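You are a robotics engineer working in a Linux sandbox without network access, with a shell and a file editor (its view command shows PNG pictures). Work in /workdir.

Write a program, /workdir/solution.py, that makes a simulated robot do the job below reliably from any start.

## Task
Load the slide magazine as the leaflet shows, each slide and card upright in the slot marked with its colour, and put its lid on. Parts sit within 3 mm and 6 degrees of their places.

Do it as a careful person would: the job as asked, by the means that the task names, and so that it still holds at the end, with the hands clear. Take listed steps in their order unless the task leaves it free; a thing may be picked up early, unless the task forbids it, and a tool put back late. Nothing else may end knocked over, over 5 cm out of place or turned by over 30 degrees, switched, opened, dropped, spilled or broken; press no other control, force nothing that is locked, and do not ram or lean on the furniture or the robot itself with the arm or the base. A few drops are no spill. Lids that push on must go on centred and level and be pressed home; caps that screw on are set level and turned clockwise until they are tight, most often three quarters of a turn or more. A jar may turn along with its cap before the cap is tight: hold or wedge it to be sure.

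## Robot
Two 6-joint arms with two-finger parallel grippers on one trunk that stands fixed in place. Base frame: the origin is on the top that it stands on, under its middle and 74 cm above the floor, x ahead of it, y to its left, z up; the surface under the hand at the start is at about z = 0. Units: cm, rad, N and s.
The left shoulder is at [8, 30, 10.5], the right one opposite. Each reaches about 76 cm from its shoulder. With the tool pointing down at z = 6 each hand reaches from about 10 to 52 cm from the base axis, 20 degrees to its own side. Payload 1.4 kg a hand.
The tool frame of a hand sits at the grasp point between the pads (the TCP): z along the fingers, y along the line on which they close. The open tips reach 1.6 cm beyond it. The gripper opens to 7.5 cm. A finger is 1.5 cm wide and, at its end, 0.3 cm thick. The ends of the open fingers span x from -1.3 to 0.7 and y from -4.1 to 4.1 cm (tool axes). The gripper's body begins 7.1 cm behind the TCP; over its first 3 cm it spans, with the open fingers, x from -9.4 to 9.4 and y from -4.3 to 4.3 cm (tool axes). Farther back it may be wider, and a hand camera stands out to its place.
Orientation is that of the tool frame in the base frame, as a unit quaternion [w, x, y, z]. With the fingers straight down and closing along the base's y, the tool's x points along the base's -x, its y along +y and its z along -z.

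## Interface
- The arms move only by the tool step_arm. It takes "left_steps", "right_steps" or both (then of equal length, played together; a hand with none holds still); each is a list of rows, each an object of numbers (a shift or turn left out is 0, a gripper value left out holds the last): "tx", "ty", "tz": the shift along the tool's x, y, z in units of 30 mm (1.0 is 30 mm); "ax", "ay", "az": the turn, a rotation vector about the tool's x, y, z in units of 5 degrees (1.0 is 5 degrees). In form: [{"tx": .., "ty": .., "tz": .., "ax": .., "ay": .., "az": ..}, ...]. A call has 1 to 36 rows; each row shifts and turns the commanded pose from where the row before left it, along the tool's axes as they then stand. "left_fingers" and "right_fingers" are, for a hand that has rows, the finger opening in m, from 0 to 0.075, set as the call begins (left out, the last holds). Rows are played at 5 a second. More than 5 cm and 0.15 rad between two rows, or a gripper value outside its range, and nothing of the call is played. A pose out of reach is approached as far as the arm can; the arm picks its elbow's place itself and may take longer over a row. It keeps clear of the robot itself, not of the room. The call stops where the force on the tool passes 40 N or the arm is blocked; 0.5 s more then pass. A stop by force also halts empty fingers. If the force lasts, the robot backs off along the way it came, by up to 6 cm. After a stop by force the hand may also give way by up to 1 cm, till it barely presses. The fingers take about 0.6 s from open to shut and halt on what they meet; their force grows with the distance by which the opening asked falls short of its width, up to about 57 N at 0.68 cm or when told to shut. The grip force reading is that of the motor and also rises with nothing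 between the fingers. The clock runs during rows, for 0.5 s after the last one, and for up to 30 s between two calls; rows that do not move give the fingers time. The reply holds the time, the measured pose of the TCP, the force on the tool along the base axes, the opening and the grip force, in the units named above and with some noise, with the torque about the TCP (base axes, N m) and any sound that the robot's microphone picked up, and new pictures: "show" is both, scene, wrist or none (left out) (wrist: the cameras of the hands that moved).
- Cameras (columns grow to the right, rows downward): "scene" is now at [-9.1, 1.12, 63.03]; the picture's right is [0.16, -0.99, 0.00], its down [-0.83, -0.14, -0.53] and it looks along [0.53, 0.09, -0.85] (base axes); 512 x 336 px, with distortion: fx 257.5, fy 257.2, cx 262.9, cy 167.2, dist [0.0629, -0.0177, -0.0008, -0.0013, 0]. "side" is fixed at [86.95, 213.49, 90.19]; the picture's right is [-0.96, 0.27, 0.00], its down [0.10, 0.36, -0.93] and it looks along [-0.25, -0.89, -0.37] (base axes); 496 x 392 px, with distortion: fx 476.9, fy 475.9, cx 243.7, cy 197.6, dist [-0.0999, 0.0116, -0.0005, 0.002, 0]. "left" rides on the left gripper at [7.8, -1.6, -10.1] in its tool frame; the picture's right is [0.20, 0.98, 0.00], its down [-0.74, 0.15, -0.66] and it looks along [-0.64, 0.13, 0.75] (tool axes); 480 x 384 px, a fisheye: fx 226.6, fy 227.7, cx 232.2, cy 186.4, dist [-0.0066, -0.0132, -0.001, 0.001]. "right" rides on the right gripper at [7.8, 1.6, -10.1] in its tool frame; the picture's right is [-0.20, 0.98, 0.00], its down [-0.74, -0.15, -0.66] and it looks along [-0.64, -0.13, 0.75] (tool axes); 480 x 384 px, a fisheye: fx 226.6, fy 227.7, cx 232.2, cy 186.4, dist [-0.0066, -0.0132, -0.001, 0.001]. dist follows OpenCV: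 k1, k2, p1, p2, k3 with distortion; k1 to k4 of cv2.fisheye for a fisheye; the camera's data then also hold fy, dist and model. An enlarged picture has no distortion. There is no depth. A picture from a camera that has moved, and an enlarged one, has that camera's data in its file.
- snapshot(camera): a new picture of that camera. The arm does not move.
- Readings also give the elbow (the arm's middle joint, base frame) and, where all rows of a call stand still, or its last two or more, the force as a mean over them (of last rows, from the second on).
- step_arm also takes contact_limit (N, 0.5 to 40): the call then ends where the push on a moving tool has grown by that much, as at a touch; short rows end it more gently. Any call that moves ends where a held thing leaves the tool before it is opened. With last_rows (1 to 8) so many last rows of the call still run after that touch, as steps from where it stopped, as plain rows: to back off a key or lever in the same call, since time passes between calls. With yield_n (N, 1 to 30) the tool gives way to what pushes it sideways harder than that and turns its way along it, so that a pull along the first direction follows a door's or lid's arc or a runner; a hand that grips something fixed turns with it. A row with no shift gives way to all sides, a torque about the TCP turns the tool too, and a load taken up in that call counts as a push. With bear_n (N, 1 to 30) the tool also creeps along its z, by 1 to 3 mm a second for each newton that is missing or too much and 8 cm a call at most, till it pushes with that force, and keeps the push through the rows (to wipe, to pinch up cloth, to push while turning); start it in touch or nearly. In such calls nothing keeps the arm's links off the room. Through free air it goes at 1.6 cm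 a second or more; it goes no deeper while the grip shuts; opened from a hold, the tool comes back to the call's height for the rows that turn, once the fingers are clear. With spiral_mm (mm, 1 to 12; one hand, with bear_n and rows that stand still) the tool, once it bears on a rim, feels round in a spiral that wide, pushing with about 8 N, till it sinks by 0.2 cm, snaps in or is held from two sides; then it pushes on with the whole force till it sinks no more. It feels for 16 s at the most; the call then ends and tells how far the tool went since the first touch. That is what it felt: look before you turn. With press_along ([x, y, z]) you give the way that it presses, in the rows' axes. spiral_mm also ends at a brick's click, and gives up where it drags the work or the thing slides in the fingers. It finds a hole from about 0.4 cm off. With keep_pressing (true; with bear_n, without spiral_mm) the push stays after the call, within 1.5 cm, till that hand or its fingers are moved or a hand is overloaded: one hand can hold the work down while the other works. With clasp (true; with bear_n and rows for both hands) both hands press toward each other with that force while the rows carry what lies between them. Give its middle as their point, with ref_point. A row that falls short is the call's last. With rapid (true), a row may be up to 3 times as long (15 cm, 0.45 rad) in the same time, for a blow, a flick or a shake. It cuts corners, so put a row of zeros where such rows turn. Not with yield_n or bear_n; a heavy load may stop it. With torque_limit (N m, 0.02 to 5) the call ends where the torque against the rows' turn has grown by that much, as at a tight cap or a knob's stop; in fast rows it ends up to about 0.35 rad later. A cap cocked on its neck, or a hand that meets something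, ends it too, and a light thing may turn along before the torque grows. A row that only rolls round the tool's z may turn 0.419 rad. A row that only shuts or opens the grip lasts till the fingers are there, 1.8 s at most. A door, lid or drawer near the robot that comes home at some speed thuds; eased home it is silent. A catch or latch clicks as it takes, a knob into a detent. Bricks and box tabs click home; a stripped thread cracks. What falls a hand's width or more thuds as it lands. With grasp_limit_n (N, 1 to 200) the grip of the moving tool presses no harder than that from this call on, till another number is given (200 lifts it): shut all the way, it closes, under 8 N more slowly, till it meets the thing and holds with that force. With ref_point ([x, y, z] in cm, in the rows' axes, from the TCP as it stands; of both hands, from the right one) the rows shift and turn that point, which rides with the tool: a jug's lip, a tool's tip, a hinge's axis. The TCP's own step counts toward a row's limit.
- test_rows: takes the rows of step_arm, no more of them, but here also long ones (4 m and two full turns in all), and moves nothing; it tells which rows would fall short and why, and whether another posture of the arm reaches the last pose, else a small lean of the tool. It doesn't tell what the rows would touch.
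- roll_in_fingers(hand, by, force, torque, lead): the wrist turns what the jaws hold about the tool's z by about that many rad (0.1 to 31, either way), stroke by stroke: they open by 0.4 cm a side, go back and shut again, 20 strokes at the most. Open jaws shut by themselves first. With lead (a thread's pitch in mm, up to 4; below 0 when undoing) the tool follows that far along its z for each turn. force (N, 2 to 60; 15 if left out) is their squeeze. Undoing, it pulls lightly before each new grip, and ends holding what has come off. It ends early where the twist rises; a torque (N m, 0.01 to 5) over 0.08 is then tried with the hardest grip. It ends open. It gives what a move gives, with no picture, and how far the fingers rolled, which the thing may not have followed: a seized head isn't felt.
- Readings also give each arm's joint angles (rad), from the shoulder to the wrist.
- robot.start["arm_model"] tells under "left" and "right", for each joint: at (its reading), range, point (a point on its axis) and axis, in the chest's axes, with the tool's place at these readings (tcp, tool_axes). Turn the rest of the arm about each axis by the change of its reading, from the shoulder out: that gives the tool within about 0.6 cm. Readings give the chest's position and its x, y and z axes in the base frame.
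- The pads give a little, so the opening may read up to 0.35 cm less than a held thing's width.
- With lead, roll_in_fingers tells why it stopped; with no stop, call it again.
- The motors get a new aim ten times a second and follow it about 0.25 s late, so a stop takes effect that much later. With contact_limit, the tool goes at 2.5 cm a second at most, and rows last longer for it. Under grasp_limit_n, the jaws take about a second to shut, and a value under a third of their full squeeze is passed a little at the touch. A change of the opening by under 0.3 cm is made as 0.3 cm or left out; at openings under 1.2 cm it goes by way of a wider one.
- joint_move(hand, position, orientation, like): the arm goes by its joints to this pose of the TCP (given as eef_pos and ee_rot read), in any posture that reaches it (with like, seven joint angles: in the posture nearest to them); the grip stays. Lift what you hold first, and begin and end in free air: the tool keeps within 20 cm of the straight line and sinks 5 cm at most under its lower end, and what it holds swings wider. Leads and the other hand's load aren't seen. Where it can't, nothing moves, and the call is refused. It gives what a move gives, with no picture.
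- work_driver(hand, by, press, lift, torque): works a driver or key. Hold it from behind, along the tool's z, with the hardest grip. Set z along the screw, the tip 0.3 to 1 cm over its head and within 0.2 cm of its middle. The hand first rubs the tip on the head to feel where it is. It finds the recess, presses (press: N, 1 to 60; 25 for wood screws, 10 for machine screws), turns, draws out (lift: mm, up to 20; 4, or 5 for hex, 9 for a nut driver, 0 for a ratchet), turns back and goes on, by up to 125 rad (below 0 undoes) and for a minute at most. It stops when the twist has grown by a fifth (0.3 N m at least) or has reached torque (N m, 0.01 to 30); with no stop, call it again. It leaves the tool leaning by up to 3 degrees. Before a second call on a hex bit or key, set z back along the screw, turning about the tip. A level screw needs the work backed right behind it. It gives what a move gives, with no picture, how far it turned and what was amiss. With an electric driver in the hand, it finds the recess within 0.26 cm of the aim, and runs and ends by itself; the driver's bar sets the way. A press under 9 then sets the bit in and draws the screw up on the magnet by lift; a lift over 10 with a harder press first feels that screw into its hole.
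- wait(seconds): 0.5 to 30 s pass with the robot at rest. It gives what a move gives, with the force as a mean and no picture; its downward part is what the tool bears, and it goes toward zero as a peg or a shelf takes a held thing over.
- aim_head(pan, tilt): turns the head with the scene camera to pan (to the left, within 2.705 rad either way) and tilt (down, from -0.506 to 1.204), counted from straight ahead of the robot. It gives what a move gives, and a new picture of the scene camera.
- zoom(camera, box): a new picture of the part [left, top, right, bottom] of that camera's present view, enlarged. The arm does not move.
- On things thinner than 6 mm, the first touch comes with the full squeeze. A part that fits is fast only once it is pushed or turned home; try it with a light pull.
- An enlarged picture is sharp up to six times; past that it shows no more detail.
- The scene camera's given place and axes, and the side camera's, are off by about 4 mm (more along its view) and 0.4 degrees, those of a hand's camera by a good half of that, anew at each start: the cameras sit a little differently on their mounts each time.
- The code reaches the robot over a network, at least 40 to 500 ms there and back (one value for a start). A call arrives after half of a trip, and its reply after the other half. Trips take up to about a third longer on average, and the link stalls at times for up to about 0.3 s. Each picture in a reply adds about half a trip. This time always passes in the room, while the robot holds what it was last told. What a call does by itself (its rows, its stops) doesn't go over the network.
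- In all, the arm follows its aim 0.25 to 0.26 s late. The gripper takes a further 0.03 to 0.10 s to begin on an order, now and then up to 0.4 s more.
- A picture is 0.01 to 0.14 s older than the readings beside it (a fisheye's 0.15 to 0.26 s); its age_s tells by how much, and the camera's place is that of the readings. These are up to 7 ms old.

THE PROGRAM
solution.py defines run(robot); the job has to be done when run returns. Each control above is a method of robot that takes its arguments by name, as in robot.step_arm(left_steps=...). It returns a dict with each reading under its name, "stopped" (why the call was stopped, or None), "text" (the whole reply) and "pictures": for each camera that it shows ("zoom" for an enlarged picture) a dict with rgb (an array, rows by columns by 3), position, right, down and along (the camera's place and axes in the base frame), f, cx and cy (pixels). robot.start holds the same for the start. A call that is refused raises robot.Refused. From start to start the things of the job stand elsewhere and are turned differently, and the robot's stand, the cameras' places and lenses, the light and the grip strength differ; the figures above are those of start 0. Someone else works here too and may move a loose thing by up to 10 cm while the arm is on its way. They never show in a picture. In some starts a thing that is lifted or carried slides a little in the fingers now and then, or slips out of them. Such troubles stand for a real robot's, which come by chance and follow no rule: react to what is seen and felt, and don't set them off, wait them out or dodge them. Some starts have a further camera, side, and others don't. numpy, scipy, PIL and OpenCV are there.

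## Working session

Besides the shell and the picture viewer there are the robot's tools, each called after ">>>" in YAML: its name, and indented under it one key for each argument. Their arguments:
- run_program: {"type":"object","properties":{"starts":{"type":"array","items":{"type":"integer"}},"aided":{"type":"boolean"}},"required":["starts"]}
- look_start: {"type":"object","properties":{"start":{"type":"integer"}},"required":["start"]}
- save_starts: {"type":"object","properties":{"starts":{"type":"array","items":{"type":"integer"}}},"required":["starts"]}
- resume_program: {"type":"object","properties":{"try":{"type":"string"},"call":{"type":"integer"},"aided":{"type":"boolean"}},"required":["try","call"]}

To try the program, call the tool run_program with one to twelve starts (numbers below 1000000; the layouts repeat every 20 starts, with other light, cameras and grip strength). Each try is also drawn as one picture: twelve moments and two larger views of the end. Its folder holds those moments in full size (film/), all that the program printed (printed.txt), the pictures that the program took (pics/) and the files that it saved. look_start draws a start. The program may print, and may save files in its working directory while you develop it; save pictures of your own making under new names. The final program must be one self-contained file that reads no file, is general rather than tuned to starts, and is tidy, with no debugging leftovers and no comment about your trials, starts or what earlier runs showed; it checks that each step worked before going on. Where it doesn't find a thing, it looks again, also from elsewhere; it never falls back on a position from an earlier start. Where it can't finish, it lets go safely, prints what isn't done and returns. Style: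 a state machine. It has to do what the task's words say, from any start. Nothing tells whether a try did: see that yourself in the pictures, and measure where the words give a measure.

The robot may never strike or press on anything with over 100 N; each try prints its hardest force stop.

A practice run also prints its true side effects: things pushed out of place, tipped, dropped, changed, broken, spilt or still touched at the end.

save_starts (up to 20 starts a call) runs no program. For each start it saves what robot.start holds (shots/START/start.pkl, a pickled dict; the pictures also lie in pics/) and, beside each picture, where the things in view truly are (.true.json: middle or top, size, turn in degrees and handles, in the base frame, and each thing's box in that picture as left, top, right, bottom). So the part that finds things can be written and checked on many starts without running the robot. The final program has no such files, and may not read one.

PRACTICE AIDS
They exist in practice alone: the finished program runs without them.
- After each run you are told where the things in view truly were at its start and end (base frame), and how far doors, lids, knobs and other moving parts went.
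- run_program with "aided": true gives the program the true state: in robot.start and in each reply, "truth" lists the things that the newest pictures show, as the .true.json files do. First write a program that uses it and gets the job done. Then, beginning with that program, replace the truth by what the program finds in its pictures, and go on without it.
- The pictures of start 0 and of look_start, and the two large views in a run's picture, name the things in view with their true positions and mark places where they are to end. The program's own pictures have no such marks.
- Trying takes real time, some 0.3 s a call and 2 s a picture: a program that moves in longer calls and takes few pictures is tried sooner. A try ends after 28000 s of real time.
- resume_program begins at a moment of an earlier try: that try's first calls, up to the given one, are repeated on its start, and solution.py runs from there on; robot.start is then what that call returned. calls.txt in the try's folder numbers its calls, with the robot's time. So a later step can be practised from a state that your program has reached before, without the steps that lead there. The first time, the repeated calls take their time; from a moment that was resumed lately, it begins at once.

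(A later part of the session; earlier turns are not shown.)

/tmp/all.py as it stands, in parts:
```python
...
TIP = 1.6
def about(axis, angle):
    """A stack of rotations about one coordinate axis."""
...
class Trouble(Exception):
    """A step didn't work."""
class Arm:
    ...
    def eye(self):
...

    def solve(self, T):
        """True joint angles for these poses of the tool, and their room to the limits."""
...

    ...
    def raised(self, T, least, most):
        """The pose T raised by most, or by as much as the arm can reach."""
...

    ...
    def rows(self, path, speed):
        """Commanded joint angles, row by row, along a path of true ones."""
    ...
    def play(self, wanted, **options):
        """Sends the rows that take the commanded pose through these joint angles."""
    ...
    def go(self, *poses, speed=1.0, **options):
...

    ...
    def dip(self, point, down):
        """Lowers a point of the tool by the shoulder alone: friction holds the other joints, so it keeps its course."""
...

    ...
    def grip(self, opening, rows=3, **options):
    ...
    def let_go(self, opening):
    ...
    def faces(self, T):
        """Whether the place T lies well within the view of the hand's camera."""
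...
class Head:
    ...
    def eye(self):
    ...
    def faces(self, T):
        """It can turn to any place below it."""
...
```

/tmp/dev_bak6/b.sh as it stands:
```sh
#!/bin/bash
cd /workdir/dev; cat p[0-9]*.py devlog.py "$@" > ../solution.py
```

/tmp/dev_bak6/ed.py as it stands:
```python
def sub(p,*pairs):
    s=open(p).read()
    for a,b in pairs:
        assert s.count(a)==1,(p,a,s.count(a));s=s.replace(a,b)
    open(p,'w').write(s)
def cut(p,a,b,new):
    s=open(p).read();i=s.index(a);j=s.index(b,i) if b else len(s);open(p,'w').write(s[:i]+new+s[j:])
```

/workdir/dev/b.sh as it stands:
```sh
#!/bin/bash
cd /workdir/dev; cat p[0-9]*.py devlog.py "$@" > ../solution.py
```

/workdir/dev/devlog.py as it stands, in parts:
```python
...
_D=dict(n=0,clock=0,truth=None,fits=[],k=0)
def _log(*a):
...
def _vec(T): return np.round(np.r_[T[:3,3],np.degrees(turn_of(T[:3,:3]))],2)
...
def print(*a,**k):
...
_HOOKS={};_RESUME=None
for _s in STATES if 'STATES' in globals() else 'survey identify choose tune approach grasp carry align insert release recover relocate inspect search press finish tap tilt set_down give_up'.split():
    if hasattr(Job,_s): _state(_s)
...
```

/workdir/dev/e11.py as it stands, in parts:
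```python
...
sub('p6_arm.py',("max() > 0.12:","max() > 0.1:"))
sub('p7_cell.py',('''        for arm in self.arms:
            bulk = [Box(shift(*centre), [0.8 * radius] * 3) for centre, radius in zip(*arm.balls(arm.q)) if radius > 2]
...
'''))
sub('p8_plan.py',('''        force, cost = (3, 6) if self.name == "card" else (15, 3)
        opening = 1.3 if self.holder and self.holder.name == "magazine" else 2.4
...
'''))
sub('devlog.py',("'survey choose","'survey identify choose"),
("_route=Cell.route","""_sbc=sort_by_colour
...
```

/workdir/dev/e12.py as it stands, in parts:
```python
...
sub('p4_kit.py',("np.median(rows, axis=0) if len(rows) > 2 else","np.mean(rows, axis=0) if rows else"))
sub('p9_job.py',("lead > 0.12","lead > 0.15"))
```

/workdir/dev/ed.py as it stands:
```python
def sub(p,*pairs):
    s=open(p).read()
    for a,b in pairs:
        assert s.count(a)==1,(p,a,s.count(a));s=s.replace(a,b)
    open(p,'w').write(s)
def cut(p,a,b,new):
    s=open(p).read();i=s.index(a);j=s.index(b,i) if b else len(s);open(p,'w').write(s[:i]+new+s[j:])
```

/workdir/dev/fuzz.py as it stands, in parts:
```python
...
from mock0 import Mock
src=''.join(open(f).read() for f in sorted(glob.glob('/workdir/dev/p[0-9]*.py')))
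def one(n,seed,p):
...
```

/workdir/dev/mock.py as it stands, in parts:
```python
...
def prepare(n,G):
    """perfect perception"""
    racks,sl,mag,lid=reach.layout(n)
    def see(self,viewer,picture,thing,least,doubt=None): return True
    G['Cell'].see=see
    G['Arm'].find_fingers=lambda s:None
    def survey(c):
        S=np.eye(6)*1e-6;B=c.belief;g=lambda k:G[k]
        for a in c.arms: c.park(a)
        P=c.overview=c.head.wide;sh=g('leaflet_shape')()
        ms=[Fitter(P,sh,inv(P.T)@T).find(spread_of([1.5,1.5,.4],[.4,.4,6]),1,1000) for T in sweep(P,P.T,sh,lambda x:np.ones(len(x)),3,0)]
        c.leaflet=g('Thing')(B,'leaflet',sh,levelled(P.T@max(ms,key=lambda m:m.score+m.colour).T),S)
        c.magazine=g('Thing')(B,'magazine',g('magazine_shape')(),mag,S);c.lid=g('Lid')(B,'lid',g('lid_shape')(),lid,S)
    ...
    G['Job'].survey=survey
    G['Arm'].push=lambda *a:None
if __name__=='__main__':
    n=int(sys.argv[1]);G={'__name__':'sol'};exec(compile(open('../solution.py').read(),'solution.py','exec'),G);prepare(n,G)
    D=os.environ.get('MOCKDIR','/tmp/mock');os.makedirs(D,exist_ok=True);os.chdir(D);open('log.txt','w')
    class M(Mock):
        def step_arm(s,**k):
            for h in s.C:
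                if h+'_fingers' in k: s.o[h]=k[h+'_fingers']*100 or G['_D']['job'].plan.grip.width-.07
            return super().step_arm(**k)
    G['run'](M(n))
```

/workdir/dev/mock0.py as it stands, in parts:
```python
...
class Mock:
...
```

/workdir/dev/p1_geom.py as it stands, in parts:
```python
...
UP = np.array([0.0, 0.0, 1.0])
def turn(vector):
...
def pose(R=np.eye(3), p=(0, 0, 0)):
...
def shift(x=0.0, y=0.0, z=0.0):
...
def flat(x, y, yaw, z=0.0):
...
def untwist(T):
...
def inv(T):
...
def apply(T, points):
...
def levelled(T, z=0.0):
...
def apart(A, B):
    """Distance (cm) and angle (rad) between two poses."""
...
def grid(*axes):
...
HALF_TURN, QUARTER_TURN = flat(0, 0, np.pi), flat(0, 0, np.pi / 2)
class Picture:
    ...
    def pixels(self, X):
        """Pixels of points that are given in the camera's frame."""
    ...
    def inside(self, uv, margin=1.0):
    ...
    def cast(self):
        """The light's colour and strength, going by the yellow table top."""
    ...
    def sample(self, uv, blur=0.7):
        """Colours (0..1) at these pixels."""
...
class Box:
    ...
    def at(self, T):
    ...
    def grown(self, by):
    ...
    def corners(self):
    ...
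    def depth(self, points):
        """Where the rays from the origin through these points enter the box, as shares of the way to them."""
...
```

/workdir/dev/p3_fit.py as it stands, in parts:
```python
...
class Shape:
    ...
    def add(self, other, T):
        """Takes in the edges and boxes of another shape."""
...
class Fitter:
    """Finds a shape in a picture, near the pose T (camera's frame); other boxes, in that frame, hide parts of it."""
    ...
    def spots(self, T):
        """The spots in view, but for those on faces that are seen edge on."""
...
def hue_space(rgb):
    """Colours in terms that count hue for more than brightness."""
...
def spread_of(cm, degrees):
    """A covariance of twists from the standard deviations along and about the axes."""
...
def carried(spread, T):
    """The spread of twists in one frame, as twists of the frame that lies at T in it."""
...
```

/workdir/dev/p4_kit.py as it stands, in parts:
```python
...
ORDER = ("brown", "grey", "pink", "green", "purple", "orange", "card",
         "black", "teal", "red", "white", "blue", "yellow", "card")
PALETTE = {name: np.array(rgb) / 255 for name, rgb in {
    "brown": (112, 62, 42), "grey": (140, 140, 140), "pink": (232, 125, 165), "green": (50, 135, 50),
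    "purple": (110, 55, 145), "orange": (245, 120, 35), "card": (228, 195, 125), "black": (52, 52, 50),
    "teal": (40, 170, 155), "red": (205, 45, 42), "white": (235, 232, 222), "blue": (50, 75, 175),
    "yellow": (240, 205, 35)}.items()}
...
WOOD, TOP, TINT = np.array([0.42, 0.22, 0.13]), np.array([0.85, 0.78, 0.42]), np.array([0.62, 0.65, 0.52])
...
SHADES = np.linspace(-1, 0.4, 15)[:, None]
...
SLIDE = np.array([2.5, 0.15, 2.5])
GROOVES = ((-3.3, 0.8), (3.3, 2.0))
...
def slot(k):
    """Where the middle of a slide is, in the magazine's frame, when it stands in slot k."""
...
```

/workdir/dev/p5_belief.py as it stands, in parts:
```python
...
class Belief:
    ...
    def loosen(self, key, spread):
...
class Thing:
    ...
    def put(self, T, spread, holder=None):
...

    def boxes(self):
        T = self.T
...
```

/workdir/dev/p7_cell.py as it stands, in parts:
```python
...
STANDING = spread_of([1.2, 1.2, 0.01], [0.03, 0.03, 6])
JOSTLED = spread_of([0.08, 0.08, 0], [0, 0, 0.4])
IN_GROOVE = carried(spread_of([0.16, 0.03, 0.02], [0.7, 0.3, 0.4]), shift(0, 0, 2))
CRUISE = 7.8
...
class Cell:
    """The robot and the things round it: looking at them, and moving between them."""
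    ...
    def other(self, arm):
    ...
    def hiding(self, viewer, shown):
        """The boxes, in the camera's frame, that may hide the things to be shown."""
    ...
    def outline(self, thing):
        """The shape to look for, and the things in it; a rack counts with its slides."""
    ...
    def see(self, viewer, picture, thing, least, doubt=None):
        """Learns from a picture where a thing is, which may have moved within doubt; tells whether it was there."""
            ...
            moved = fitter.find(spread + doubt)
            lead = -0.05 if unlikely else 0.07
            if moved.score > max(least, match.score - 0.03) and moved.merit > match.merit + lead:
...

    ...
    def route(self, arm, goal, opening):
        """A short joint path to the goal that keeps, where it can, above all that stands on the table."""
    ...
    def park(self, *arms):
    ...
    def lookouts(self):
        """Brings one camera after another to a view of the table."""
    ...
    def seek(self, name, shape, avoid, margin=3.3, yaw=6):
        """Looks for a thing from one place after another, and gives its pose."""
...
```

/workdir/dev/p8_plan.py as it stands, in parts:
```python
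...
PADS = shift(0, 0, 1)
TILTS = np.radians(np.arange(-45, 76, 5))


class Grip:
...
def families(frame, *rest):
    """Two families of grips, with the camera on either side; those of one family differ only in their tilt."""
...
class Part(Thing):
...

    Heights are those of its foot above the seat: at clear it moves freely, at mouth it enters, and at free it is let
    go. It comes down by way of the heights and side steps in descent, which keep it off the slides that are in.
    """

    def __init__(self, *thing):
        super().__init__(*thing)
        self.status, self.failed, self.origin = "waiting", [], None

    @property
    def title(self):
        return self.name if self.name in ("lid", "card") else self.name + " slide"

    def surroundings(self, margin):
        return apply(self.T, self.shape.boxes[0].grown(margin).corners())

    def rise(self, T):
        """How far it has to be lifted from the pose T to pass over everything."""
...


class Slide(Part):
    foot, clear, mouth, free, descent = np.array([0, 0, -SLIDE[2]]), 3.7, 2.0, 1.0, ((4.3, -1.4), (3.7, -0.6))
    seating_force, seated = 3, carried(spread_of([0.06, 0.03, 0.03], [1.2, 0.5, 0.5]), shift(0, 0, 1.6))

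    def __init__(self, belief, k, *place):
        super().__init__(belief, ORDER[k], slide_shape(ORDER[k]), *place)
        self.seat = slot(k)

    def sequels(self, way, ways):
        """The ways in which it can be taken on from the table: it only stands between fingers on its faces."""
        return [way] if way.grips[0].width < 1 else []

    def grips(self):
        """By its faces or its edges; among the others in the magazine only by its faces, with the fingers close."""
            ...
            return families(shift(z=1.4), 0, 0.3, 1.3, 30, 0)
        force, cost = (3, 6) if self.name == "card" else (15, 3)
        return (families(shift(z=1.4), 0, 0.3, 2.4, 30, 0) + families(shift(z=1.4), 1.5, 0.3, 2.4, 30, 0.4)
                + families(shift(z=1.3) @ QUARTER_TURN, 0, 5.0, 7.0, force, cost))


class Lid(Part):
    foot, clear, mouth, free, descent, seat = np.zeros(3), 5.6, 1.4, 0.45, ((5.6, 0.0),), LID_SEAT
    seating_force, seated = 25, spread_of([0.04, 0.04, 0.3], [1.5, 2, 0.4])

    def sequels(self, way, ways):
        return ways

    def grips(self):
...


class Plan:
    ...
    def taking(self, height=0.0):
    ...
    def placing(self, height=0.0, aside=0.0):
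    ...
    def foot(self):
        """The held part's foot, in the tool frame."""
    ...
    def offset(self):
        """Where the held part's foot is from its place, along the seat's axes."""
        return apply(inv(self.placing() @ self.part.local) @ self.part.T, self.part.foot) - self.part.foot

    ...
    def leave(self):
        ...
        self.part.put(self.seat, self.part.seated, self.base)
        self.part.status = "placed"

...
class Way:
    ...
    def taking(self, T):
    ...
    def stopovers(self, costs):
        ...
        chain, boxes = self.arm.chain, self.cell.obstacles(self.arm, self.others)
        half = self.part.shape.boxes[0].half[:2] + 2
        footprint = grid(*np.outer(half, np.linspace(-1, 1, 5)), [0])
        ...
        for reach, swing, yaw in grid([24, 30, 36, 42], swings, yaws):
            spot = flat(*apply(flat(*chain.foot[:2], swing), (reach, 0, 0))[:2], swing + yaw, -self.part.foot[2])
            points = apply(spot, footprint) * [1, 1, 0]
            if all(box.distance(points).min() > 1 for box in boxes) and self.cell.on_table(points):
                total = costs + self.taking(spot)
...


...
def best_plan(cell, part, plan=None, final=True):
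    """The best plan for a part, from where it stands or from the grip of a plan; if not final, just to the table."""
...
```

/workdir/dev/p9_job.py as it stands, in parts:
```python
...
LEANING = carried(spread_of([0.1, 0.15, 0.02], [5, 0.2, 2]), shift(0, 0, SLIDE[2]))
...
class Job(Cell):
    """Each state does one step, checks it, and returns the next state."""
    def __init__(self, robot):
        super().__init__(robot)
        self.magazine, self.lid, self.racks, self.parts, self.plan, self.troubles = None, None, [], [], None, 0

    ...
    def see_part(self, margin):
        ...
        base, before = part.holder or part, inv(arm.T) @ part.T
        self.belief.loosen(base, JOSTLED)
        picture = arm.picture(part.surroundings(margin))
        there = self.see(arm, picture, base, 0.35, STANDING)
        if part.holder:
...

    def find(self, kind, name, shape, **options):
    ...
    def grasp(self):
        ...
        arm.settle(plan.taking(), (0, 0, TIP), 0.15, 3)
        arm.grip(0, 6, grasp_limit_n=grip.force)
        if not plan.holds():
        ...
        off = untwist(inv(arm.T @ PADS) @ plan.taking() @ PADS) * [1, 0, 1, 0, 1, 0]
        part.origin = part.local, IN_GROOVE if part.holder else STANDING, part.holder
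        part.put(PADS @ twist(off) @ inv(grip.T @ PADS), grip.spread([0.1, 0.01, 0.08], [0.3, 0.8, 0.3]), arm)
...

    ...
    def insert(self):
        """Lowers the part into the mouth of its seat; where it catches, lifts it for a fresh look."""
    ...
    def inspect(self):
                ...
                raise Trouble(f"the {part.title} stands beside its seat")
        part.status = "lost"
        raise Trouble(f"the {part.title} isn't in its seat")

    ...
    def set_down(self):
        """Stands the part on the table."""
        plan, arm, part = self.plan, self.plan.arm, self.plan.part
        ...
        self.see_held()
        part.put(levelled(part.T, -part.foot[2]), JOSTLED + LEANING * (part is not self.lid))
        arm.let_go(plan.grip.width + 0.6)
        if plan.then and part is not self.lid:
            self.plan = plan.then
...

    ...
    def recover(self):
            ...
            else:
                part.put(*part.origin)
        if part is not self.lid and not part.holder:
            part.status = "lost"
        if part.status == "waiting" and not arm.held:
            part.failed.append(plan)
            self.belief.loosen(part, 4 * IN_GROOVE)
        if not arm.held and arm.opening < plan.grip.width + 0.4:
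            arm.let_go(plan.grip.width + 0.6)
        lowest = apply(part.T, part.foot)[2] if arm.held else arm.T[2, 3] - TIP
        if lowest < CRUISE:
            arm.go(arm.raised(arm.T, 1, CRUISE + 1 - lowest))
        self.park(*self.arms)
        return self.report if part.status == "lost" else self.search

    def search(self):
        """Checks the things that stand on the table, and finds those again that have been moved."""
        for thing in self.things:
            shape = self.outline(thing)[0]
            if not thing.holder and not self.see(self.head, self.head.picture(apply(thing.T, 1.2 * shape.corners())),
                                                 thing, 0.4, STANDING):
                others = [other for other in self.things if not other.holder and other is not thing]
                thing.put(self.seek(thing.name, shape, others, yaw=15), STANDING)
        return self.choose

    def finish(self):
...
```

View /workdir/v/a.png

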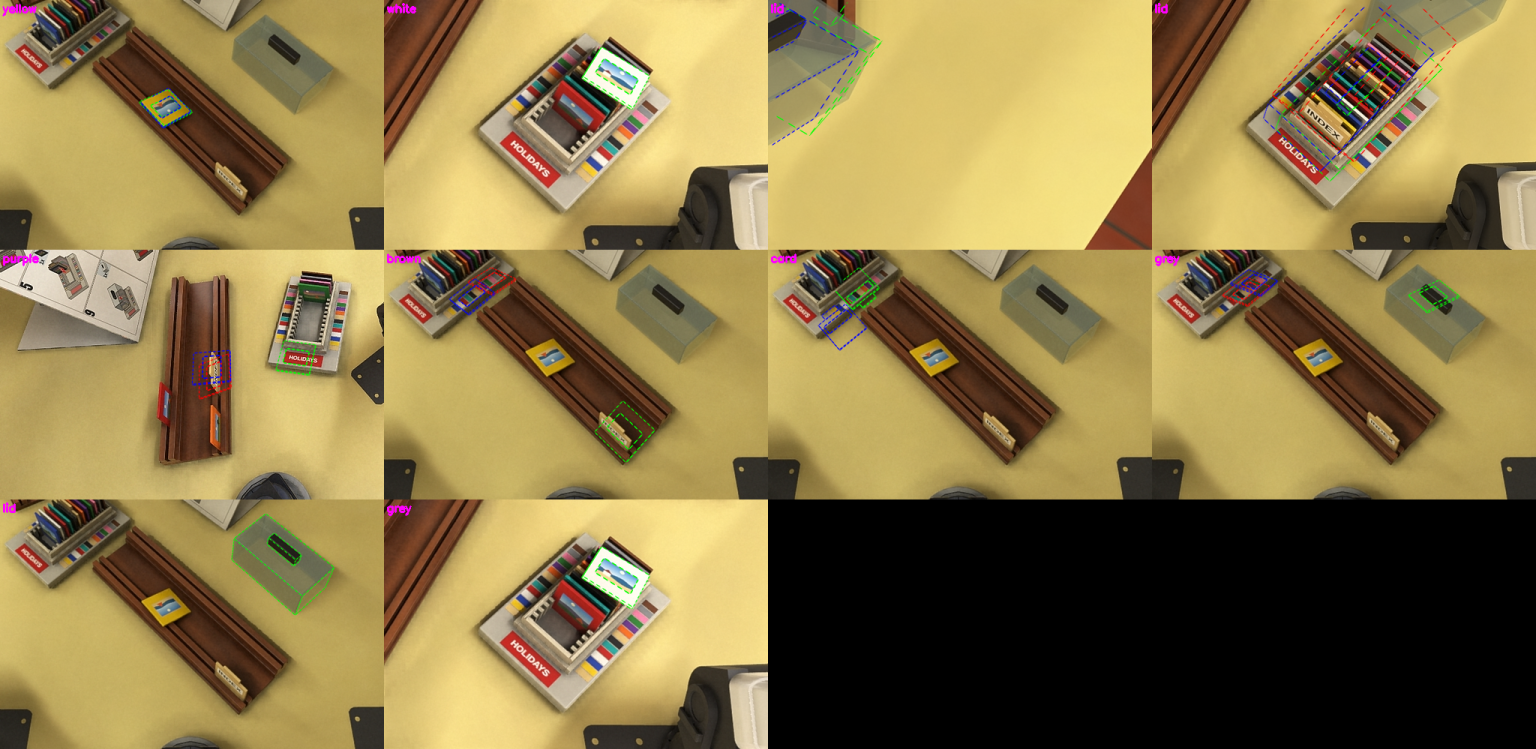

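```bash
cd /workdir/dev; cat > p4b_fallen.py <<'E'

# ---------------------------------------------------------------- looking for a part that has fallen

FIVE = np.linspace(-1, 1, 5)


class Face:
    """The spots by which a part is known at any turn: a rim of its colour, a patch in that, and a ring round it.

    Where the patch is a picture, sky tells which of its spots are the bluer ones. The part rests on points of its body.
    """

    def __init__(self, colour, normal, rim, patch, ring, body, sky=0):
        self.colour, self.normal, self.points = colour, np.array(normal), np.vstack([rim, patch, ring])
        self.cuts, self.body, self.sky = np.cumsum([len(rim), len(patch)]), body, sky


def border(xs, ys, zs):
    """The points of a flat grid that lie on its border."""
    points = grid(xs, ys, zs)
    return points[((points == points.min(0)) | (points == points.max(0))).sum(1) > 1]


def slide_face(name):
    ring, body = border(2.9 * FIVE, [0], 2.9 * FIVE), grid(np.linspace(-2.5, 2.5, 8), [-0.15], np.linspace(-2.5, 2.5, 8))
    if name == "card":
        rim = np.vstack([grid(2.2 * FIVE, [0], [-2.2, -1.2, 0, 2.1]), grid([-0.9, 0, 0.9], [0], [3.05])])
        return Face(PALETTE[name], (0, 1, 0), rim, grid(1.8 * FIVE, [0], [0.6, 1.05, 1.5]), ring[ring[:, 2] < 2], body)
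    rim = np.vstack([border(2.15 * FIVE, [0], 2.15 * FIVE), grid(1.5 * FIVE, [0], [-1.55, 1.55])])
    patch = grid(1.45 * FIVE, [0], [-1, 0, 1])
    return Face(PALETTE[name], (0, 1, 0), rim, patch, ring, body, patch[:, 2])


def lid_face():
    rim = np.vstack([border(2.8 * FIVE, 5.8 * FIVE, [5.6]), grid([-1, 0, 1], [-4.3, 4.3], [5.6])])
    body = np.vstack([border(3.3 * FIVE, np.linspace(-6.35, 6.35, 11), [z]) for z in (0, 2.8, 5.6)])
    return Face(TINT, UP, rim, grid([-0.3, 0.3], 2.1 * FIVE, [7.18]), border(3.9 * FIVE, 7 * FIVE, [5.6]), body)


class Ground:
    """The heights of the table and of the boxes on it, round a place."""

    def __init__(self, place, boxes):
        self.origin, steps = shift(*place[:2]), np.arange(-160, 161) / 4
        above, rays = inv(self.origin @ shift(z=1000)), grid(steps, steps, [-1000])
        depths = [box.at(above).grown(0.03).depth(rays) for box in boxes]
        self.heights = 1000 * (1 - np.min(depths, axis=0, initial=1)).reshape(len(steps), -1)

    def rest(self, points, stance, draws):
        """The poses in which these points rest on it, for rows of x, y, yaw and two tilts from a stance."""
        T = np.tile(np.eye(4), (len(draws), 1, 1))
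        T[:, :3, :3], T[:, :2, 3] = turn(np.pad(draws[:, 3:], ((0, 0), (0, 1)))) @ about(2, draws[:, 2]), draws[:, :2]
        x, y, z = np.moveaxis(T[:, :3, :3] @ apply(stance, points).T + T[:, :3, 3:], 1, 0)
        i, j = np.clip(4 * np.array([x, y]) + 160.5, 0, 320).astype(int)
        T[:, 2, 3] = (self.heights[i, j] - z).max(1)
        return self.origin @ T @ stance


class Scanner:
    """Looks for a face in a picture that was taken from the pose eye; boxes in the camera's frame may hide it."""

    def __init__(self, picture, eye, face, hiding):
        self.picture, self.eye, self.face, self.hiding = picture, eye, face, hiding
        rays = picture.rays(grid(np.arange(0, picture.width, 3), np.arange(0, picture.height, 3)))
        rays /= np.linalg.norm(rays, axis=1, keepdims=True)
        self.ranges = np.min([box.depth(rays) for box in hiding], axis=0).reshape((picture.width + 2) // 3, -1)
        self.shades = hue_space(np.minimum(np.exp(SHADES) * picture.cast() * face.colour, 1))

    def likeness(self, poses):
        """For each pose, how much the picture looks like the face there, up to 1."""
        face, T = self.face, inv(self.eye) @ poses
        X = face.points @ np.swapaxes(T[:, :3, :3], 1, 2) + T[:, None, :3, 3]
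        uv = self.picture.pixels(X)
        i, j = np.moveaxis(np.clip(uv / 3 + 0.5, 0, np.subtract(self.ranges.shape, 1)).astype(int), -1, 0)
        shown = self.picture.inside(uv) & (np.linalg.norm(X, axis=-1) < self.ranges[i, j] + 0.7)
        got = hue_space(self.picture.sample(uv, 1.0))
        middle = np.median(got[:, :face.cuts[0]], axis=1, keepdims=True)
        misfit = (np.linalg.norm(middle - self.shades, axis=-1) + 0.15 * np.abs(SHADES[:, 0] + 0.1)).min(1)
        unlike = ((got - middle) ** 2).sum(-1) / (0.1 * np.linalg.norm(middle, axis=-1) + 0.05) ** 2
        fitting = np.where(np.arange(len(face.points)) < face.cuts[0], 1, unlike ** 2) / (1 + unlike ** 2)
        rim, patch, ring = (spots.mean(1) for spots in np.split(np.where(shown, fitting, 0.3), face.cuts, axis=1))
        upright = 0.85 - 0.15 * np.tanh((got[:, slice(*face.cuts), 2] * face.sky).sum(1))
        facing = np.abs((T[:, :3, :3] @ face.normal * T[:, :3, 3]).sum(1)) / np.linalg.norm(T[:, :3, 3], axis=1)
        return rim ** 2 * patch * (0.5 + 0.5 * ring) * upright * np.minimum(1, 4 * facing) / (1 + (misfit / 0.25) ** 2)

    def search(self, ground, stance, radius, keep=12, tries=60000):
        """The likeliest few poses on the ground, within a radius, each with its likeness."""
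        random = np.random.default_rng(0)

        def judge(draws):
            return np.concatenate([self.likeness(ground.rest(self.face.body, stance, rows))
                                   - 0.1 * (rows[:, 3:] ** 2).sum(1) for rows in np.array_split(draws, 1 + len(draws) // 5000)])

        draws = random.normal(size=(tries, 5)) * [radius / 2, radius / 2, 9, 0.3, 0.3]
        draws[::2, 3:] = 0
        scores, found = judge(draws), []
        for _ in range(keep):
            best = draws[scores.argmax()]
            scores[np.linalg.norm((draws - best)[:, :2], axis=1) < 0.1 * radius] = -1
            for size in (1, 1, 0.7, 0.5, 0.35, 0.25):
                near = best + size * random.normal(size=(300, 5)) * [0.5, 0.5, 0.2, 0.2, 0.2]
                near[:4] = best + np.outer(range(4), [0, 0, np.pi / 2, 0, 0])
                values = judge(near)
                best = near[values.argmax()]
            found.append((values.max(), ground.rest(self.face.body, stance, best[None])[0]))
        return found

    def confirm(self, shape, T):
        """How surely the shape is at about the pose T, by its edges and its face, and where just it is."""
        match = Fitter(self.picture, shape, inv(self.eye) @ T, self.hiding).find(spread_of(0.3, 4), keep=2, tries=800)
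        return match.score * self.likeness((self.eye @ match.T)[None])[0], self.eye @ match.T
E
cat > /tmp/e3.py <<'E'
import sys;sys.path.insert(0,'/workdir/dev')
from ed import *
sub('p5_belief.py',('''    def boxes(self):''','''    def own(self, spread):
        """A spread along the base's axes, as one along its own."""
        return carried(spread, pose(self.T[:3, :3]))

    def boxes(self):'''))
sub('p7_cell.py',('lead = -0.05 if unlikely else 0.07','''away = untwist(inv(T) @ moved.T)
            lead = -0.05 if unlikely else max(0.07, 0.015 * away @ np.linalg.solve(spread + doubt, away))'''))
open('p7_cell.py','a').write('''
    def scanner(self, viewer, part, points):
        picture = viewer.picture(points)
        return Scanner(picture, viewer.eye, part.face, self.hiding(viewer, [part]))

    def leads(self, viewer, part, radius):
        """The likeliest few poses of a lost part, each with the thing that it would stand in."""
        ground = Ground(part.lost, [box for thing in self.things if thing is not part for box in thing.boxes()])
        scanner = self.scanner(viewer, part, apply(ground.origin, grid([-radius, radius], [-radius, radius], [3])))
        leads = [(*lead, None) for stance in part.stances for lead in scanner.search(ground, stance, radius)]
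        for holder in self.things:
            if holder.name in part.berths:
                poses = holder.T @ part.berths[holder.name]
                values = scanner.likeness(poses)
                leads.append((values.max(), poses[values.argmax()], holder))
        unlike = []
        for value, T, holder in sorted(leads, key=lambda lead: -lead[0]):
            if value > 0.15 and all(np.hypot(*apart(T, other) * np.array([1, 4])) > 1.5 for other, _ in unlike):
                unlike.append((T, holder))
        return unlike[:4]

    def seek_lost(self, part):
        """Looks round the place where a part was lost, from one place after another; tells whether it was found."""
        for viewer, radius in zip(self.lookouts(), (10, 16, 26) + (14,) * 7):
            finds = []
            for T, holder in self.leads(viewer, part, radius) if viewer.faces(shift(*part.lost)) else ():
                close = self.scanner(viewer, part, apply(T, part.shape.boxes[0].grown(2.5).corners()))
                sureness, fitted = close.confirm(part.shape, T)
                finds.append((sureness, inv(holder.T) @ T if holder else fitted, holder))
            sureness, T, holder = max(finds, key=lambda find: find[0], default=(0, None, None))
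            if sureness > (0.2 if holder else 0.27):
                part.put(T, 4 * IN_GROOVE if holder else spread_of(viewer.doubt, 4), holder)
                self.see(viewer, viewer.picture(part.surroundings(2.5)), part, 0.4)
                return True
        return False
''')
sub('p8_plan.py',
('''        self.status, self.failed, self.origin = "waiting", [], None
''','''        self.status, self.failed, self.origin, self.lost, self.lying = "waiting", [], None, None, False
'''),
('''    go. It comes down by way of the heights and side steps in descent, which keep it off the slides that are in.
''','''    go. It comes down by way of the heights and side steps in descent, which keep it off the slides that are in.
    After a fall it rests in one of its stances, or stands in a berth of some thing; lost is where to look for it.
'''),
('''    def surroundings(self, margin):''','''    @property
    def stance(self):
        """How it is put on the table."""
        return LYING if self.lying else shift(*-self.foot)

    def surroundings(self, margin):'''),
('''TILTS = np.radians(np.arange(-45, 76, 5))
''','''TILTS = np.radians(np.arange(-45, 76, 5))
LYING = pose(turn([np.pi / 2, 0, 0]), (0, 0, SLIDE[1]))
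'''),
('''shift(0, 0, 1.6))

    def __init__''','''shift(0, 0, 1.6))
    stances = [LYING]
    berths = {"magazine": np.array([slot(k) for k in range(len(ORDER))]),
              "rack": np.array([shift(x, y, z + SLIDE[2]) for y, z in GROOVES for x in np.arange(-14, 14, 0.25)])}

    def __init__'''),
('self.seat = slot(k)','self.seat, self.face = slot(k), slide_face(self.name)'),
('''it only stands between fingers on its faces."""
        return [way] if way.grips[0].width < 1 else []''','''it only stands between fingers on its faces."""
        return ways if self.lying else [way] if way.grips[0].width < 1 else []'''),
('''        force, cost = (3, 6) if self.name == "card" else (15, 3)
''','''        force, cost = (3, 6) if self.name == "card" else (15, 3)
        if self.lying:
            under, tall = inv(LYING) @ shift(z=0.1), self.shape.corners()[:, 2].max() + SLIDE[2]
            return (families(under @ shift(y=-1.3) @ QUARTER_TURN, 0, 5.0, 6.4, force, 0)
                    + families(under @ shift(y=0.8) @ QUARTER_TURN, 0, 5.0, 6.4, force, 1)
                    + families(under @ shift(y=SLIDE[2] - tall / 2), 0, tall, tall + 1.4, force, 0))
'''),
('''    def sequels(self, way, ways):
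        return ways
''','''    stances, berths, face = [np.eye(4), pose(turn([0, np.pi / 2, 0]), (-2.8, 0, 3.3))], {}, lid_face()

    def sequels(self, way, ways):
        return ways
'''),
('''[1.5, 2, 0.4])

    stances''','''[1.5, 2, 0.4])
    stances'''),
('''along the seat's axes."""
        return apply(inv(self.placing() @ self.part.local) @ self.part.T, self.part.foot) - self.part.foot''',
'''along the axes of the base."""
        away = apply(self.arm.T, self.foot()) - apply(self.placing(), self.foot())
        return away @ self.base.T[:3, :3] if self.base else away'''),
('self.part.status = "placed"','self.part.status, self.part.lying = "placed", False'),
('half = self.part.shape.boxes[0].half[:2] + 2','half = np.abs(apply(self.part.stance, self.part.shape.corners())).max(0)[:2] + 2'),
('''spot = flat(*apply(flat(*chain.foot[:2], swing), (reach, 0, 0))[:2], swing + yaw, -self.part.foot[2])
            points = apply(spot, footprint) * [1, 1, 0]
''','''spot = flat(*chain.foot[:2], swing) @ flat(reach, 0, yaw)
            points, spot = apply(spot, footprint), spot @ self.part.stance
'''))
sub('p9_job.py',
('''self.belief.loosen(base, JOSTLED)
        picture = arm.picture(part.surroundings(margin))
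        there = self.see(arm, picture, base, 0.35, STANDING)''','''self.belief.loosen(base, base.own(JOSTLED))
        picture = arm.picture(part.surroundings(margin))
        there = self.see(arm, picture, base, 0.35, base.own(STANDING))'''),
('''        arm.grip(0, 6, grasp_limit_n=grip.force)''','''        if part.lying:
            arm.dip((0, 0, TIP), 0.3 + arm.T[2, 3] - plan.taking()[2, 3])
        arm.grip(0, 6, grasp_limit_n=grip.force)'''),
('IN_GROOVE if part.holder else STANDING, part.holder','IN_GROOVE if part.holder else part.own(STANDING), part.holder'),
('''        part.status = "lost"
        raise Trouble(f"the {part.title} isn't in its seat")''','''        part.status, part.lost = "waiting", part.T[:3, 3]
        raise Trouble(f"the {part.title} isn't in its seat")'''),
('''"""Stands the part on the table."""''','''"""Puts the part on the table."""'''),
('''        part.put(levelled(part.T, -part.foot[2]), JOSTLED + LEANING * (part is not self.lid))
        arm.let_go(plan.grip.width + 0.6)
        if plan.then and part is not self.lid:''','''        on_edge = plan.grip.width < 1
        part.put(levelled(part.T @ inv(part.stance)) @ part.stance, part.own(JOSTLED) + LEANING * on_edge)
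        arm.let_go(plan.grip.width + 0.6)
        if plan.then and on_edge:'''),
('''            else:
                part.put(*part.origin)
        if part is not self.lid and not part.holder:
            part.status = "lost"
        if part.status == "waiting" and not arm.held:
            part.failed.append(plan)
            self.belief.loosen(part, 4 * IN_GROOVE)
''','''            else:
                part.lost = part.T[:3, 3]
                part.put(*part.origin)
        if part.status == "waiting" and not arm.held:
            part.failed.append(plan)
            self.belief.loosen(part, 4 * IN_GROOVE)
            if part.lost is None and (not part.holder or len(part.failed) > 1):
                part.lost = part.T[:3, 3]
'''),
('''lowest = apply(part.T, part.foot)[2] if arm.held else arm.T[2, 3] - TIP
        if lowest < CRUISE:
            arm.go(arm.raised(arm.T, 1, CRUISE + 1 - lowest))''','''rise = part.rise(part.T) if arm.held else CRUISE + TIP - arm.T[2, 3]
        if rise > 0:
            arm.go(arm.raised(arm.T, 1, rise + 0.6))'''),
('return self.report if part.status == "lost" else self.search','return self.search'),
('''        for thing in self.things:
            shape = self.outline(thing)[0]
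            if not thing.holder and not self.see(self.head, self.head.picture(apply(thing.T, 1.2 * shape.corners())),
                                                 thing, 0.4, STANDING):
                others = [other for other in self.things if not other.holder and other is not thing]
                thing.put(self.seek(thing.name, shape, others, yaw=15), STANDING)
        return self.choose
''','''        part = self.plan.part
        standing = [thing for thing in self.things if not thing.holder and thing is not part]
        for thing in standing:
            shape = self.outline(thing)[0]
            if not self.see(self.head, self.head.picture(apply(thing.T, 1.2 * shape.corners())), thing, 0.4, STANDING):
                others = [other for other in standing if other is not thing]
                thing.put(self.seek(thing.name, shape, others, yaw=15), STANDING)
        return self.choose if part.lost is None else self.retrieve

    def retrieve(self):
        """Finds a part that has fallen, or that isn't where it was."""
        part = self.plan.part
        if not self.seek_lost(part):
            print(f"The {part.title} isn't in sight.")
            self.vain_searches += 1
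        part.lost, part.lying = None, part is not self.lid and part.T[2, 2] < 0.9
        return self.choose if self.vain_searches < 3 else self.finish
'''),
('self.magazine, self.lid, self.racks, self.parts, self.plan, self.troubles = None, None, [], [], None, 0',
'''self.magazine, self.lid, self.racks, self.parts, self.plan = None, None, [], [], None
        self.troubles, self.vain_searches = 0, 0'''))
sub('devlog.py',("recover relocate inspect","recover retrieve inspect"))
E
python3 /tmp/e3.py; awk 'length>120 {print FILENAME": "FNR}' p[0-9]*.py; cat mock0.py | head -40; cat x5.py | head -30
```

```text
p4b_fallen.py: 25
p4b_fallen.py: 92
p8_plan.py: 94
import sys
from lib import *
class Mock:
    class Refused(Exception): pass
    def __init__(s,n):
        s.start=start(n);s.C={h:Chain(s.start,h) for h in('left','right')};s.q={h:np.array(s.start[h+'_joint angles'])[JOINTS] for h in s.C};s.o={h:7.5 for h in s.C};s.t=truth(n)
    def rep(s):
        r=dict(stopped=None,truth=s.t)
        for h in s.C: r.update({h+'_joint angles':np.insert(s.q[h],2,0),h+'_eef_pos':s.C[h].forward(s.q[h])[:3,3],h+'_opening':s.o[h],h+'_gripper_force':0,h+'_ft_force':[0,0,0],h+'_wrist_torque':[0,0,0]})
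        return r
    def joint_move(s,**k): return s.rep()
    wait=joint_move
    def step_arm(s,**k):
        for h,C in s.C.items():
            T=C.forward(s.q[h])
            for r in k.get(h+'_steps',[]):
                v=np.array(list(r.values()))*ROW_UNITS;assert np.linalg.norm(v[:3])<5 and np.linalg.norm(v[3:])<.15;T=T@twist(v)
            s.q[h],room=C.inverse(T);assert room>0
        return s.rep()
    def aim_head(s,**k): return s.snapshot('scene')
    def snapshot(s,camera): return dict(s.rep(),pictures={camera:s.start['pictures'][camera]})
    def zoom(s,camera,box):
        p=dict(s.start['pictures'][camera])
        if camera in s.C:
            T=s.C[camera].forward(s.q[camera])@s.C[camera].camera;p.update(position=T[:3,3],right=T[:3,0],down=T[:3,1],along=T[:3,2])
        return dict(pictures=dict(zoom=p),truth=s.t)
if __name__=='__main__':
    exec(open('../solution.py').read());Belief.learn=lambda *a:None;run(Mock(int(sys.argv[1])))
_RESUME='/workdir/runs/030_start2310/cp/334.pkl'
_done=set()
def _once(k):
    if k in _done: return False
    _done.add(k);_log('MOVED',k);return True
def _app(j):
    p=j.plan.part
    if p.name=='yellow' and _once('rack'): p.holder.base=p.holder.base@shift(-7.5,1,0)
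    if p.name=='card' and _once('rack2'): p.holder.base=p.holder.base@shift(1.5,-3,0)
    if p.name=='lid' and _once('lid'): p.base=p.base@flat(5,-5,0.2)
def _car(j):
    if j.plan.part.name=='yellow' and _once('mag'): j.magazine.base=j.magazine.base@shift(.5,2.5,0)
    if j.plan.part.name=='card' and _once('mag2'): j.magazine.base=j.magazine.base@shift(6,-5,0)
    if j.plan.part.name=='lid' and _once('mag3'): j.magazine.base=j.magazine.base@shift(-3,4,0)
_HOOKS.update(approach=_app,carry=_car)
```

```bash
cd /workdir/dev; cat > feas.py <<'E'
from lib import *
import mock,reach
from mock0 import Mock
G=globals();R=np.random.default_rng(int(sys.argv[1]))
for n in map(int,sys.argv[2:]):
    mock.prepare(n,G);j=Job(Mock(n));j.survey();out=[]
    for k,p in enumerate(j.parts[:14]):
        if k in(0,4,8,12):
            s=R.uniform(0,1);at=p.T[:3,3]*(1-s)+s*j.magazine.T[:3,3]+R.normal(size=3)*2
            g=Ground(at,[b for t in j.things if t is not p for b in t.boxes()])
            d=np.c_[np.zeros((2000,2)),np.full(2000,R.uniform(0,7)),R.normal(size=(2000,2))*.4];d[0,3:]=0
            P=g.rest(p.face.body,LYING,d);T=P[P[:,2,3].argmin()];p.put(T,np.eye(6)*1e-6);p.lying=True;t=time.time()
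            tl=lambda pl:round(np.degrees(np.arcsin(-pl.grip.T[2,2])))
            try: pl=best_plan(j,p);o=f"{pl.arm.hand[0]}{90-tl(pl.then or pl)}"+('+' if pl.then else '')+f" c{pl.cost:.1f}"
            except Trouble: o='--'
            out.append(f"[z{T[2,3]:.1f} t{np.degrees(np.arccos(min(1,T[2,1]))):.0f} {o} {time.time()-t:.0f}s]")
        p.put(p.seat,np.eye(6)*1e-6,j.magazine)
    print(n,' '.join(out),flush=True)
E
(timeout 560 python3 feas.py 1 0 1 2 3 4 5 6 7 8 9 > /tmp/f1 2>&1 &  timeout 560 python3 feas.py 2 10 11 12 13 14 15 16 17 18 > /tmp/f2 2>&1; wait); cat /tmp/f1 /tmp/f2
```

```text
0 [z1.8 t30 l60+ c6.3 1s] [z2.2 t21 l65+ c4.9 2s] [z2.7 t53 l70+ c8.7 2s] [z2.2 t0 l75 c4.5 0s]
1 [z3.9 t5 l70 c2.2 0s] [z0.6 t11 l65+ c4.3 2s] [z2.7 t44 l75 c2.6 0s] [z4.3 t57 l65+ c4.2 3s]
2 [z2.3 t39 -- 0s] [z2.2 t30 -- 4s] [z1.1 t16 -- 1s] [z2.0 t31 -- 0s]
3 [z2.9 t39 l60+ c3.8 1s] [z3.4 t0 l70+ c3.4 5s] [z3.4 t0 l70+ c3.3 6s] [z2.8 t32 l70+ c3.6 3s]
4 [z1.0 t15 r60 c2.0 0s] [z5.6 t51 r70 c1.8 0s] [z1.4 t16 r60+ c3.3 2s] [z2.6 t33 r60+ c3.1 2s]
5 [z2.4 t42 r65+ c4.0 10s] [z3.4 t0 r70+ c3.5 1s] [z5.1 t68 r70 c1.8 0s] [z2.6 t29 r70 c2.0 0s]
6 [z1.0 t19 l60+ c3.5 5s] [z2.6 t32 l70+ c3.6 4s] [z2.2 t30 l70+ c3.8 2s] [z2.2 t0 l70 c1.8 0s]
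7 [z2.4 t36 l65+ c4.2 3s] [z2.6 t32 -- 0s] [z7.3 t12 r70+ c3.7 1s] [z2.3 t29 r70+ c3.7 1s]
8 [z1.9 t43 l65 c1.7 0s] [z3.4 t0 l70+ c3.5 10s] [z3.4 t0 l75 c3.6 0s] [z2.8 t13 l70 c2.5 0s]
9 [z2.0 t26 r65+ c3.4 4s] [z2.9 t41 r70+ c6.2 1s] [z6.9 t45 r70 c1.6 0s] [z7.4 t12 r70+ c3.7 3s]
10 [z0.2 t0 l60+ c5.3 5s] [z5.8 t38 l70 c1.6 0s] [z0.9 t17 l60+ c2.8 3s] [z1.2 t18 l60+ c3.1 11s]
11 [z3.9 t6 l60 c2.2 0s] [z3.0 t47 l70+ c4.6 3s] [z6.4 t58 -- 1s] [z1.3 t23 l70 c2.1 0s]
12 [z2.2 t0 l60 c2.4 0s] [z3.7 t27 l70+ c3.7 8s] [z2.0 t37 l70+ c3.4 3s] [z1.4 t8 l70+ c3.6 7s]
13 [z1.2 t23 l60+ c6.3 4s] [z4.2 t105 l50 c3.7 0s] [z2.8 t11 r70+ c3.8 7s] [z6.4 t59 r60+ c4.7 2s]
14 [z2.7 t43 l65 c1.8 0s] [z1.8 t39 l70+ c3.9 3s] [z2.1 t46 l70 c1.7 0s] [z2.2 t36 r70+ c3.6 4s]
15 [z3.7 t43 l60+ c4.2 3s] [z6.2 t57 l70 c1.9 0s] [z3.4 t0 l75 c2.6 0s] [z3.4 t27 l70 c1.7 0s]
16 [z1.2 t24 l60+ c3.4 3s] [z3.4 t46 -- 0s] [z2.2 t32 l70+ c3.8 4s] [z1.4 t22 l70+ c3.7 6s]
17 [z2.0 t33 r45 c5.8 0s] [z2.0 t43 r20 c4.5 0s] [z7.1 t25 l70+ c4.7 5s] [z2.9 t60 r40 c5.6 0s]
18 [z3.9 t6 l60+ c4.0 4s] [z2.5 t44 l65+ c6.3 1s] [z2.2 t41 l60+ c7.9 1s] [z2.8 t35 l60+ c3.8 3s]
```

```bash
cd /workdir/dev; cat > x6.py <<'E'
# practice: every chosen part is let go once on its way
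_dropped=set();_R=np.random.default_rng(_SEED) if '_SEED' in globals() else np.random.default_rng(1);_D['save']=True
_WHICH=globals().get('_WHICH',range(15))
def _tr(p):
    key={'card':'index card','lid':'magazine lid'}.get(p.name,p.name+' slide');t=_D['truth'] or []
    t=t['things'] if isinstance(t,dict) else t
    c=[x for x in t if x['name']==key];c.sort(key=lambda x:np.linalg.norm(np.array(x['centre'])-p.T[:3,3]))
    return (c[0]['centre'],c[0]['yaw'],c[0]['tilt']) if c else None
def _car(j):
    plan,arm,part=j.plan,j.plan.arm,j.plan.part;k=j.parts.index(part)
    if k in _dropped or k not in _WHICH: return
    _dropped.add(k);j.troubles=0;j.vain_searches=0
    over=plan.placing(0,part.descent[0][1] if plan.base else 0)
    path=j.route(arm,arm.solve(arm.raised(over,part.clear,part.rise(over@part.local)))[0],None)
    share=np.random.default_rng(k+int(abs(j.magazine.T[0,3])*100)).uniform(0,1)**1.5
    aims=arm.rows(path,3.0);m=int(share*(len(aims)-3))
    if m: arm.play(aims[:m])
    arm.play(aims[m:m+2]+aims[m+1:m+2],**{arm.hand+'_fingers':min(7.5,plan.grip.width+1.5)/100});arm.grip(0)
    _log('DROP',part.name,round(share,2),np.round(part.T[:3,3],1))
    raise Trouble('practice drop')
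def _cho(j):
    part=next((p for p in j.parts if p.status!='done'),None)
    if j.plan and j.plan.part.status=='done' and j.plan.part in j.things: _log('RESULT',j.plan.part.name,'OK',j.troubles,_tr(j.plan.part))
    if part and not any(a.held for a in j.arms) and (j.troubles>4 or j.vain_searches>1):
        _log('RESULT',part.name,'FAILED',_tr(part));part.status='done';j.things.remove(part);j.troubles=j.vain_searches=0
        j.park(*j.arms)
_sl=Cell.seek_lost
def _sl2(self,part):
    r=_sl(self,part);_log('FOUND',part.name,r,np.round(apply(part.T,[0,0,3.6*(part.name=='lid')]),1),'up',np.round(part.T[:3,2],2),'n',np.round(part.T[:3,1],2),part.holder and part.holder.name,'truth',_tr(part));return r
Cell.seek_lost=_sl2
_cf=Scanner.confirm
def _cf2(s,shape,T):
    r=_cf(s,shape,T);_log('    lead',_vec(T),f'like {s.likeness(T[None])[0]:.2f} -> {s.likeness(r[1][None])[0]:.2f} sure {r[0]:.2f}',_vec(r[1]));return r
Scanner.confirm=_cf2
_sc=Cell.scanner
def _sc2(self,viewer,part,points):
    s=_sc(self,viewer,part,points);_os.makedirs('scans',exist_ok=True)
    np.savez(f"scans/{_D['n']:04d}",name=part.name,eye=s.eye,lost=part.lost,points=points,truth=(_tr(part) or [[0,0,0]])[0],hide=np.array([np.r_[b.T.ravel(),b.half] for b in s.hiding]),
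        ground=np.array([np.r_[b.T.ravel(),b.half] for t in self.things if t is not part for b in t.boxes()]))
    return s
Cell.scanner=_sc2
_HOOKS.update(carry=_car,choose=_cho)
E
python3 - <<'E'
import sys;sys.path.insert(0,'/workdir/dev')
from ed import *
sub('/workdir/dev/mock.py',("    G['Arm'].push=lambda *a:None\n","""    G['Arm'].push=lambda *a:None
    if os.environ.get('FALL'):
        R=np.random.default_rng(n)
        def seek_lost(j,p):
            g=G['Ground'](p.lost,[b for t in j.things if t is not p for b in t.boxes()])
            d=np.c_[np.zeros((2000,2)),np.full(2000,R.uniform(0,7)),R.normal(size=(2000,2))*.4];d[0,3:]=0
            j.leads(j.head,p,10)
            P=g.rest(p.face.body,p.stances[0],d);p.put(P[P[:,2,3].argmin()],np.eye(6)*1e-6);return True
        G['Cell'].seek_lost=seek_lost
"""),("or G['_D']['job'].plan.grip.width-.07","or (G['_D']['job'].plan.grip.width-.07)*('grasp_limit_n' in k)"))
E
./b.sh x6.py; FALL=1 timeout 500 ./mall.sh 0 4; grep -h "RESULT\|Trace\|Error" /tmp/mock0/log.txt /tmp/mock4/log.txt | cut -c1-60 | tr '\n' ' '
```

```text
0: 7 stops; l lE(bro 3.3) lE l l l(pin 3.5) lE l l l l(ora 5.3) lE l lE(car 3.2) lE l l(bla 3.4) lE l l(tea 2.9) lE l l(red 5.7) lE l lE l lE(blu 2.7) l l lE l l Trouble: practice drop Trouble: practice drop The magazine is loaded and its lid is on. 
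4: 5 stops; r r(bro 3.1) rE r rE r r(pin 2.7) rE r rE(gre 3.9) r rE r l(ora 3.9) rE r rE(car 3.7) r r(bla 3.2) rE r r rE r rE r rE r r(yel 3.1) rE r rE r r Trouble: practice drop Trouble: practice drop The magazine is loaded and its lid is on. 
[71 0s] RESULT brown OK 1 ([44.9, 28.7, 3.3], -151.0, 0) [91 0s] RESULT grey OK 1 ([58.6, 28.8, 4.5], -151.0, 0) [148 0s] RESULT pink OK 1 ([51.6, 24.9, 4.5], -151.0, 0) [168 0s] RESULT green OK 1 ([51.9, 32.6, 3.3], -151.0, 0) [188 0s] RESULT purple OK 1 ([18.8, -6.8, 4.5], -136.0, 0) [245 0s] RESULT orange OK 1 ([65.9, 40.3, 3.3], -151.0, 0) [303 0s] RESULT card OK 1 ([58.9, 36.5, 3.8], -151.0, 0) [361 0s] RESULT black OK 1 ([28.7, 11.8, 3.3], -136.0, 0) [418 0s] RESULT teal OK 1 ([30.4, 4.2, 4.5], -136.0, 0) [477 0s] RESULT red OK 1 ([65.6, 32.6, 4.5], -151.0, 0) [519 0s] RESULT white OK 1 ([24.6, -1.3, 4.5], -136.0, 0) [562 0s] RESULT blue OK 1 ([17.2, 0.7, 3.3], -136.0, 0) [582 0s] RESULT yellow OK 1 ([23.0, 6.2, 3.3], -136.0, 0) [624 0s] RESULT card OK 1 ([58.9, 36.5, 3.8], -151.0, 0) [662 0s] RESULT lid OK 1 ([29.6, -13.2, 3.6], 132.0, 0) [73 0s] RESULT brown OK 1 ([25.6, -10.1, 3.3], -38.0, 0) [116 0s] RESULT grey OK 1 ([20.1, 2.5, 4.5], -38.0, 0) [175 0s] RESULT pink OK 1 ([26.5, -2.4, 4.5], -38.0, 0) [218 0s] RESULT green OK 1 ([19.3, -5.2, 3.3], -38.0, 0) [273 0s] RESULT purple OK 3 ([56.0, -48.1, 4.5], -35.0, 0) [343 0s] RESULT orange OK 1 ([6.6, 4.6, 3.3], -38.0, 0) [386 0s] RESULT card OK 1 ([12.9, -0.3, 3.8], -38.0, 0) [445 0s] RESULT black OK 1 ([35.9, -41.9, 3.3], -35.0, 0) [465 0s] RESULT teal OK 1 ([43.0, -38.8, 4.5], -35.0, 0) [508 0s] RESULT red OK 1 ([13.8, 7.4, 4.5], -38.0, 0) [551 0s] RESULT white OK 1 ([49.5, -43.5, 4.5], -35.0, 0) [595 0s] RESULT blue OK 1 ([49.0, -51.2, 3.3], -35.0, 0) [654 0s] RESULT yellow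 OK 1 ([42.4, -46.5, 3.3], -35.0, 0) [698 0s] RESULT card OK 1 ([12.9, -0.3, 3.8], -38.0, 0) [738 0s] RESULT lid OK 1 ([62.9, -34.3, 3.6], 98.0, 0) 
```

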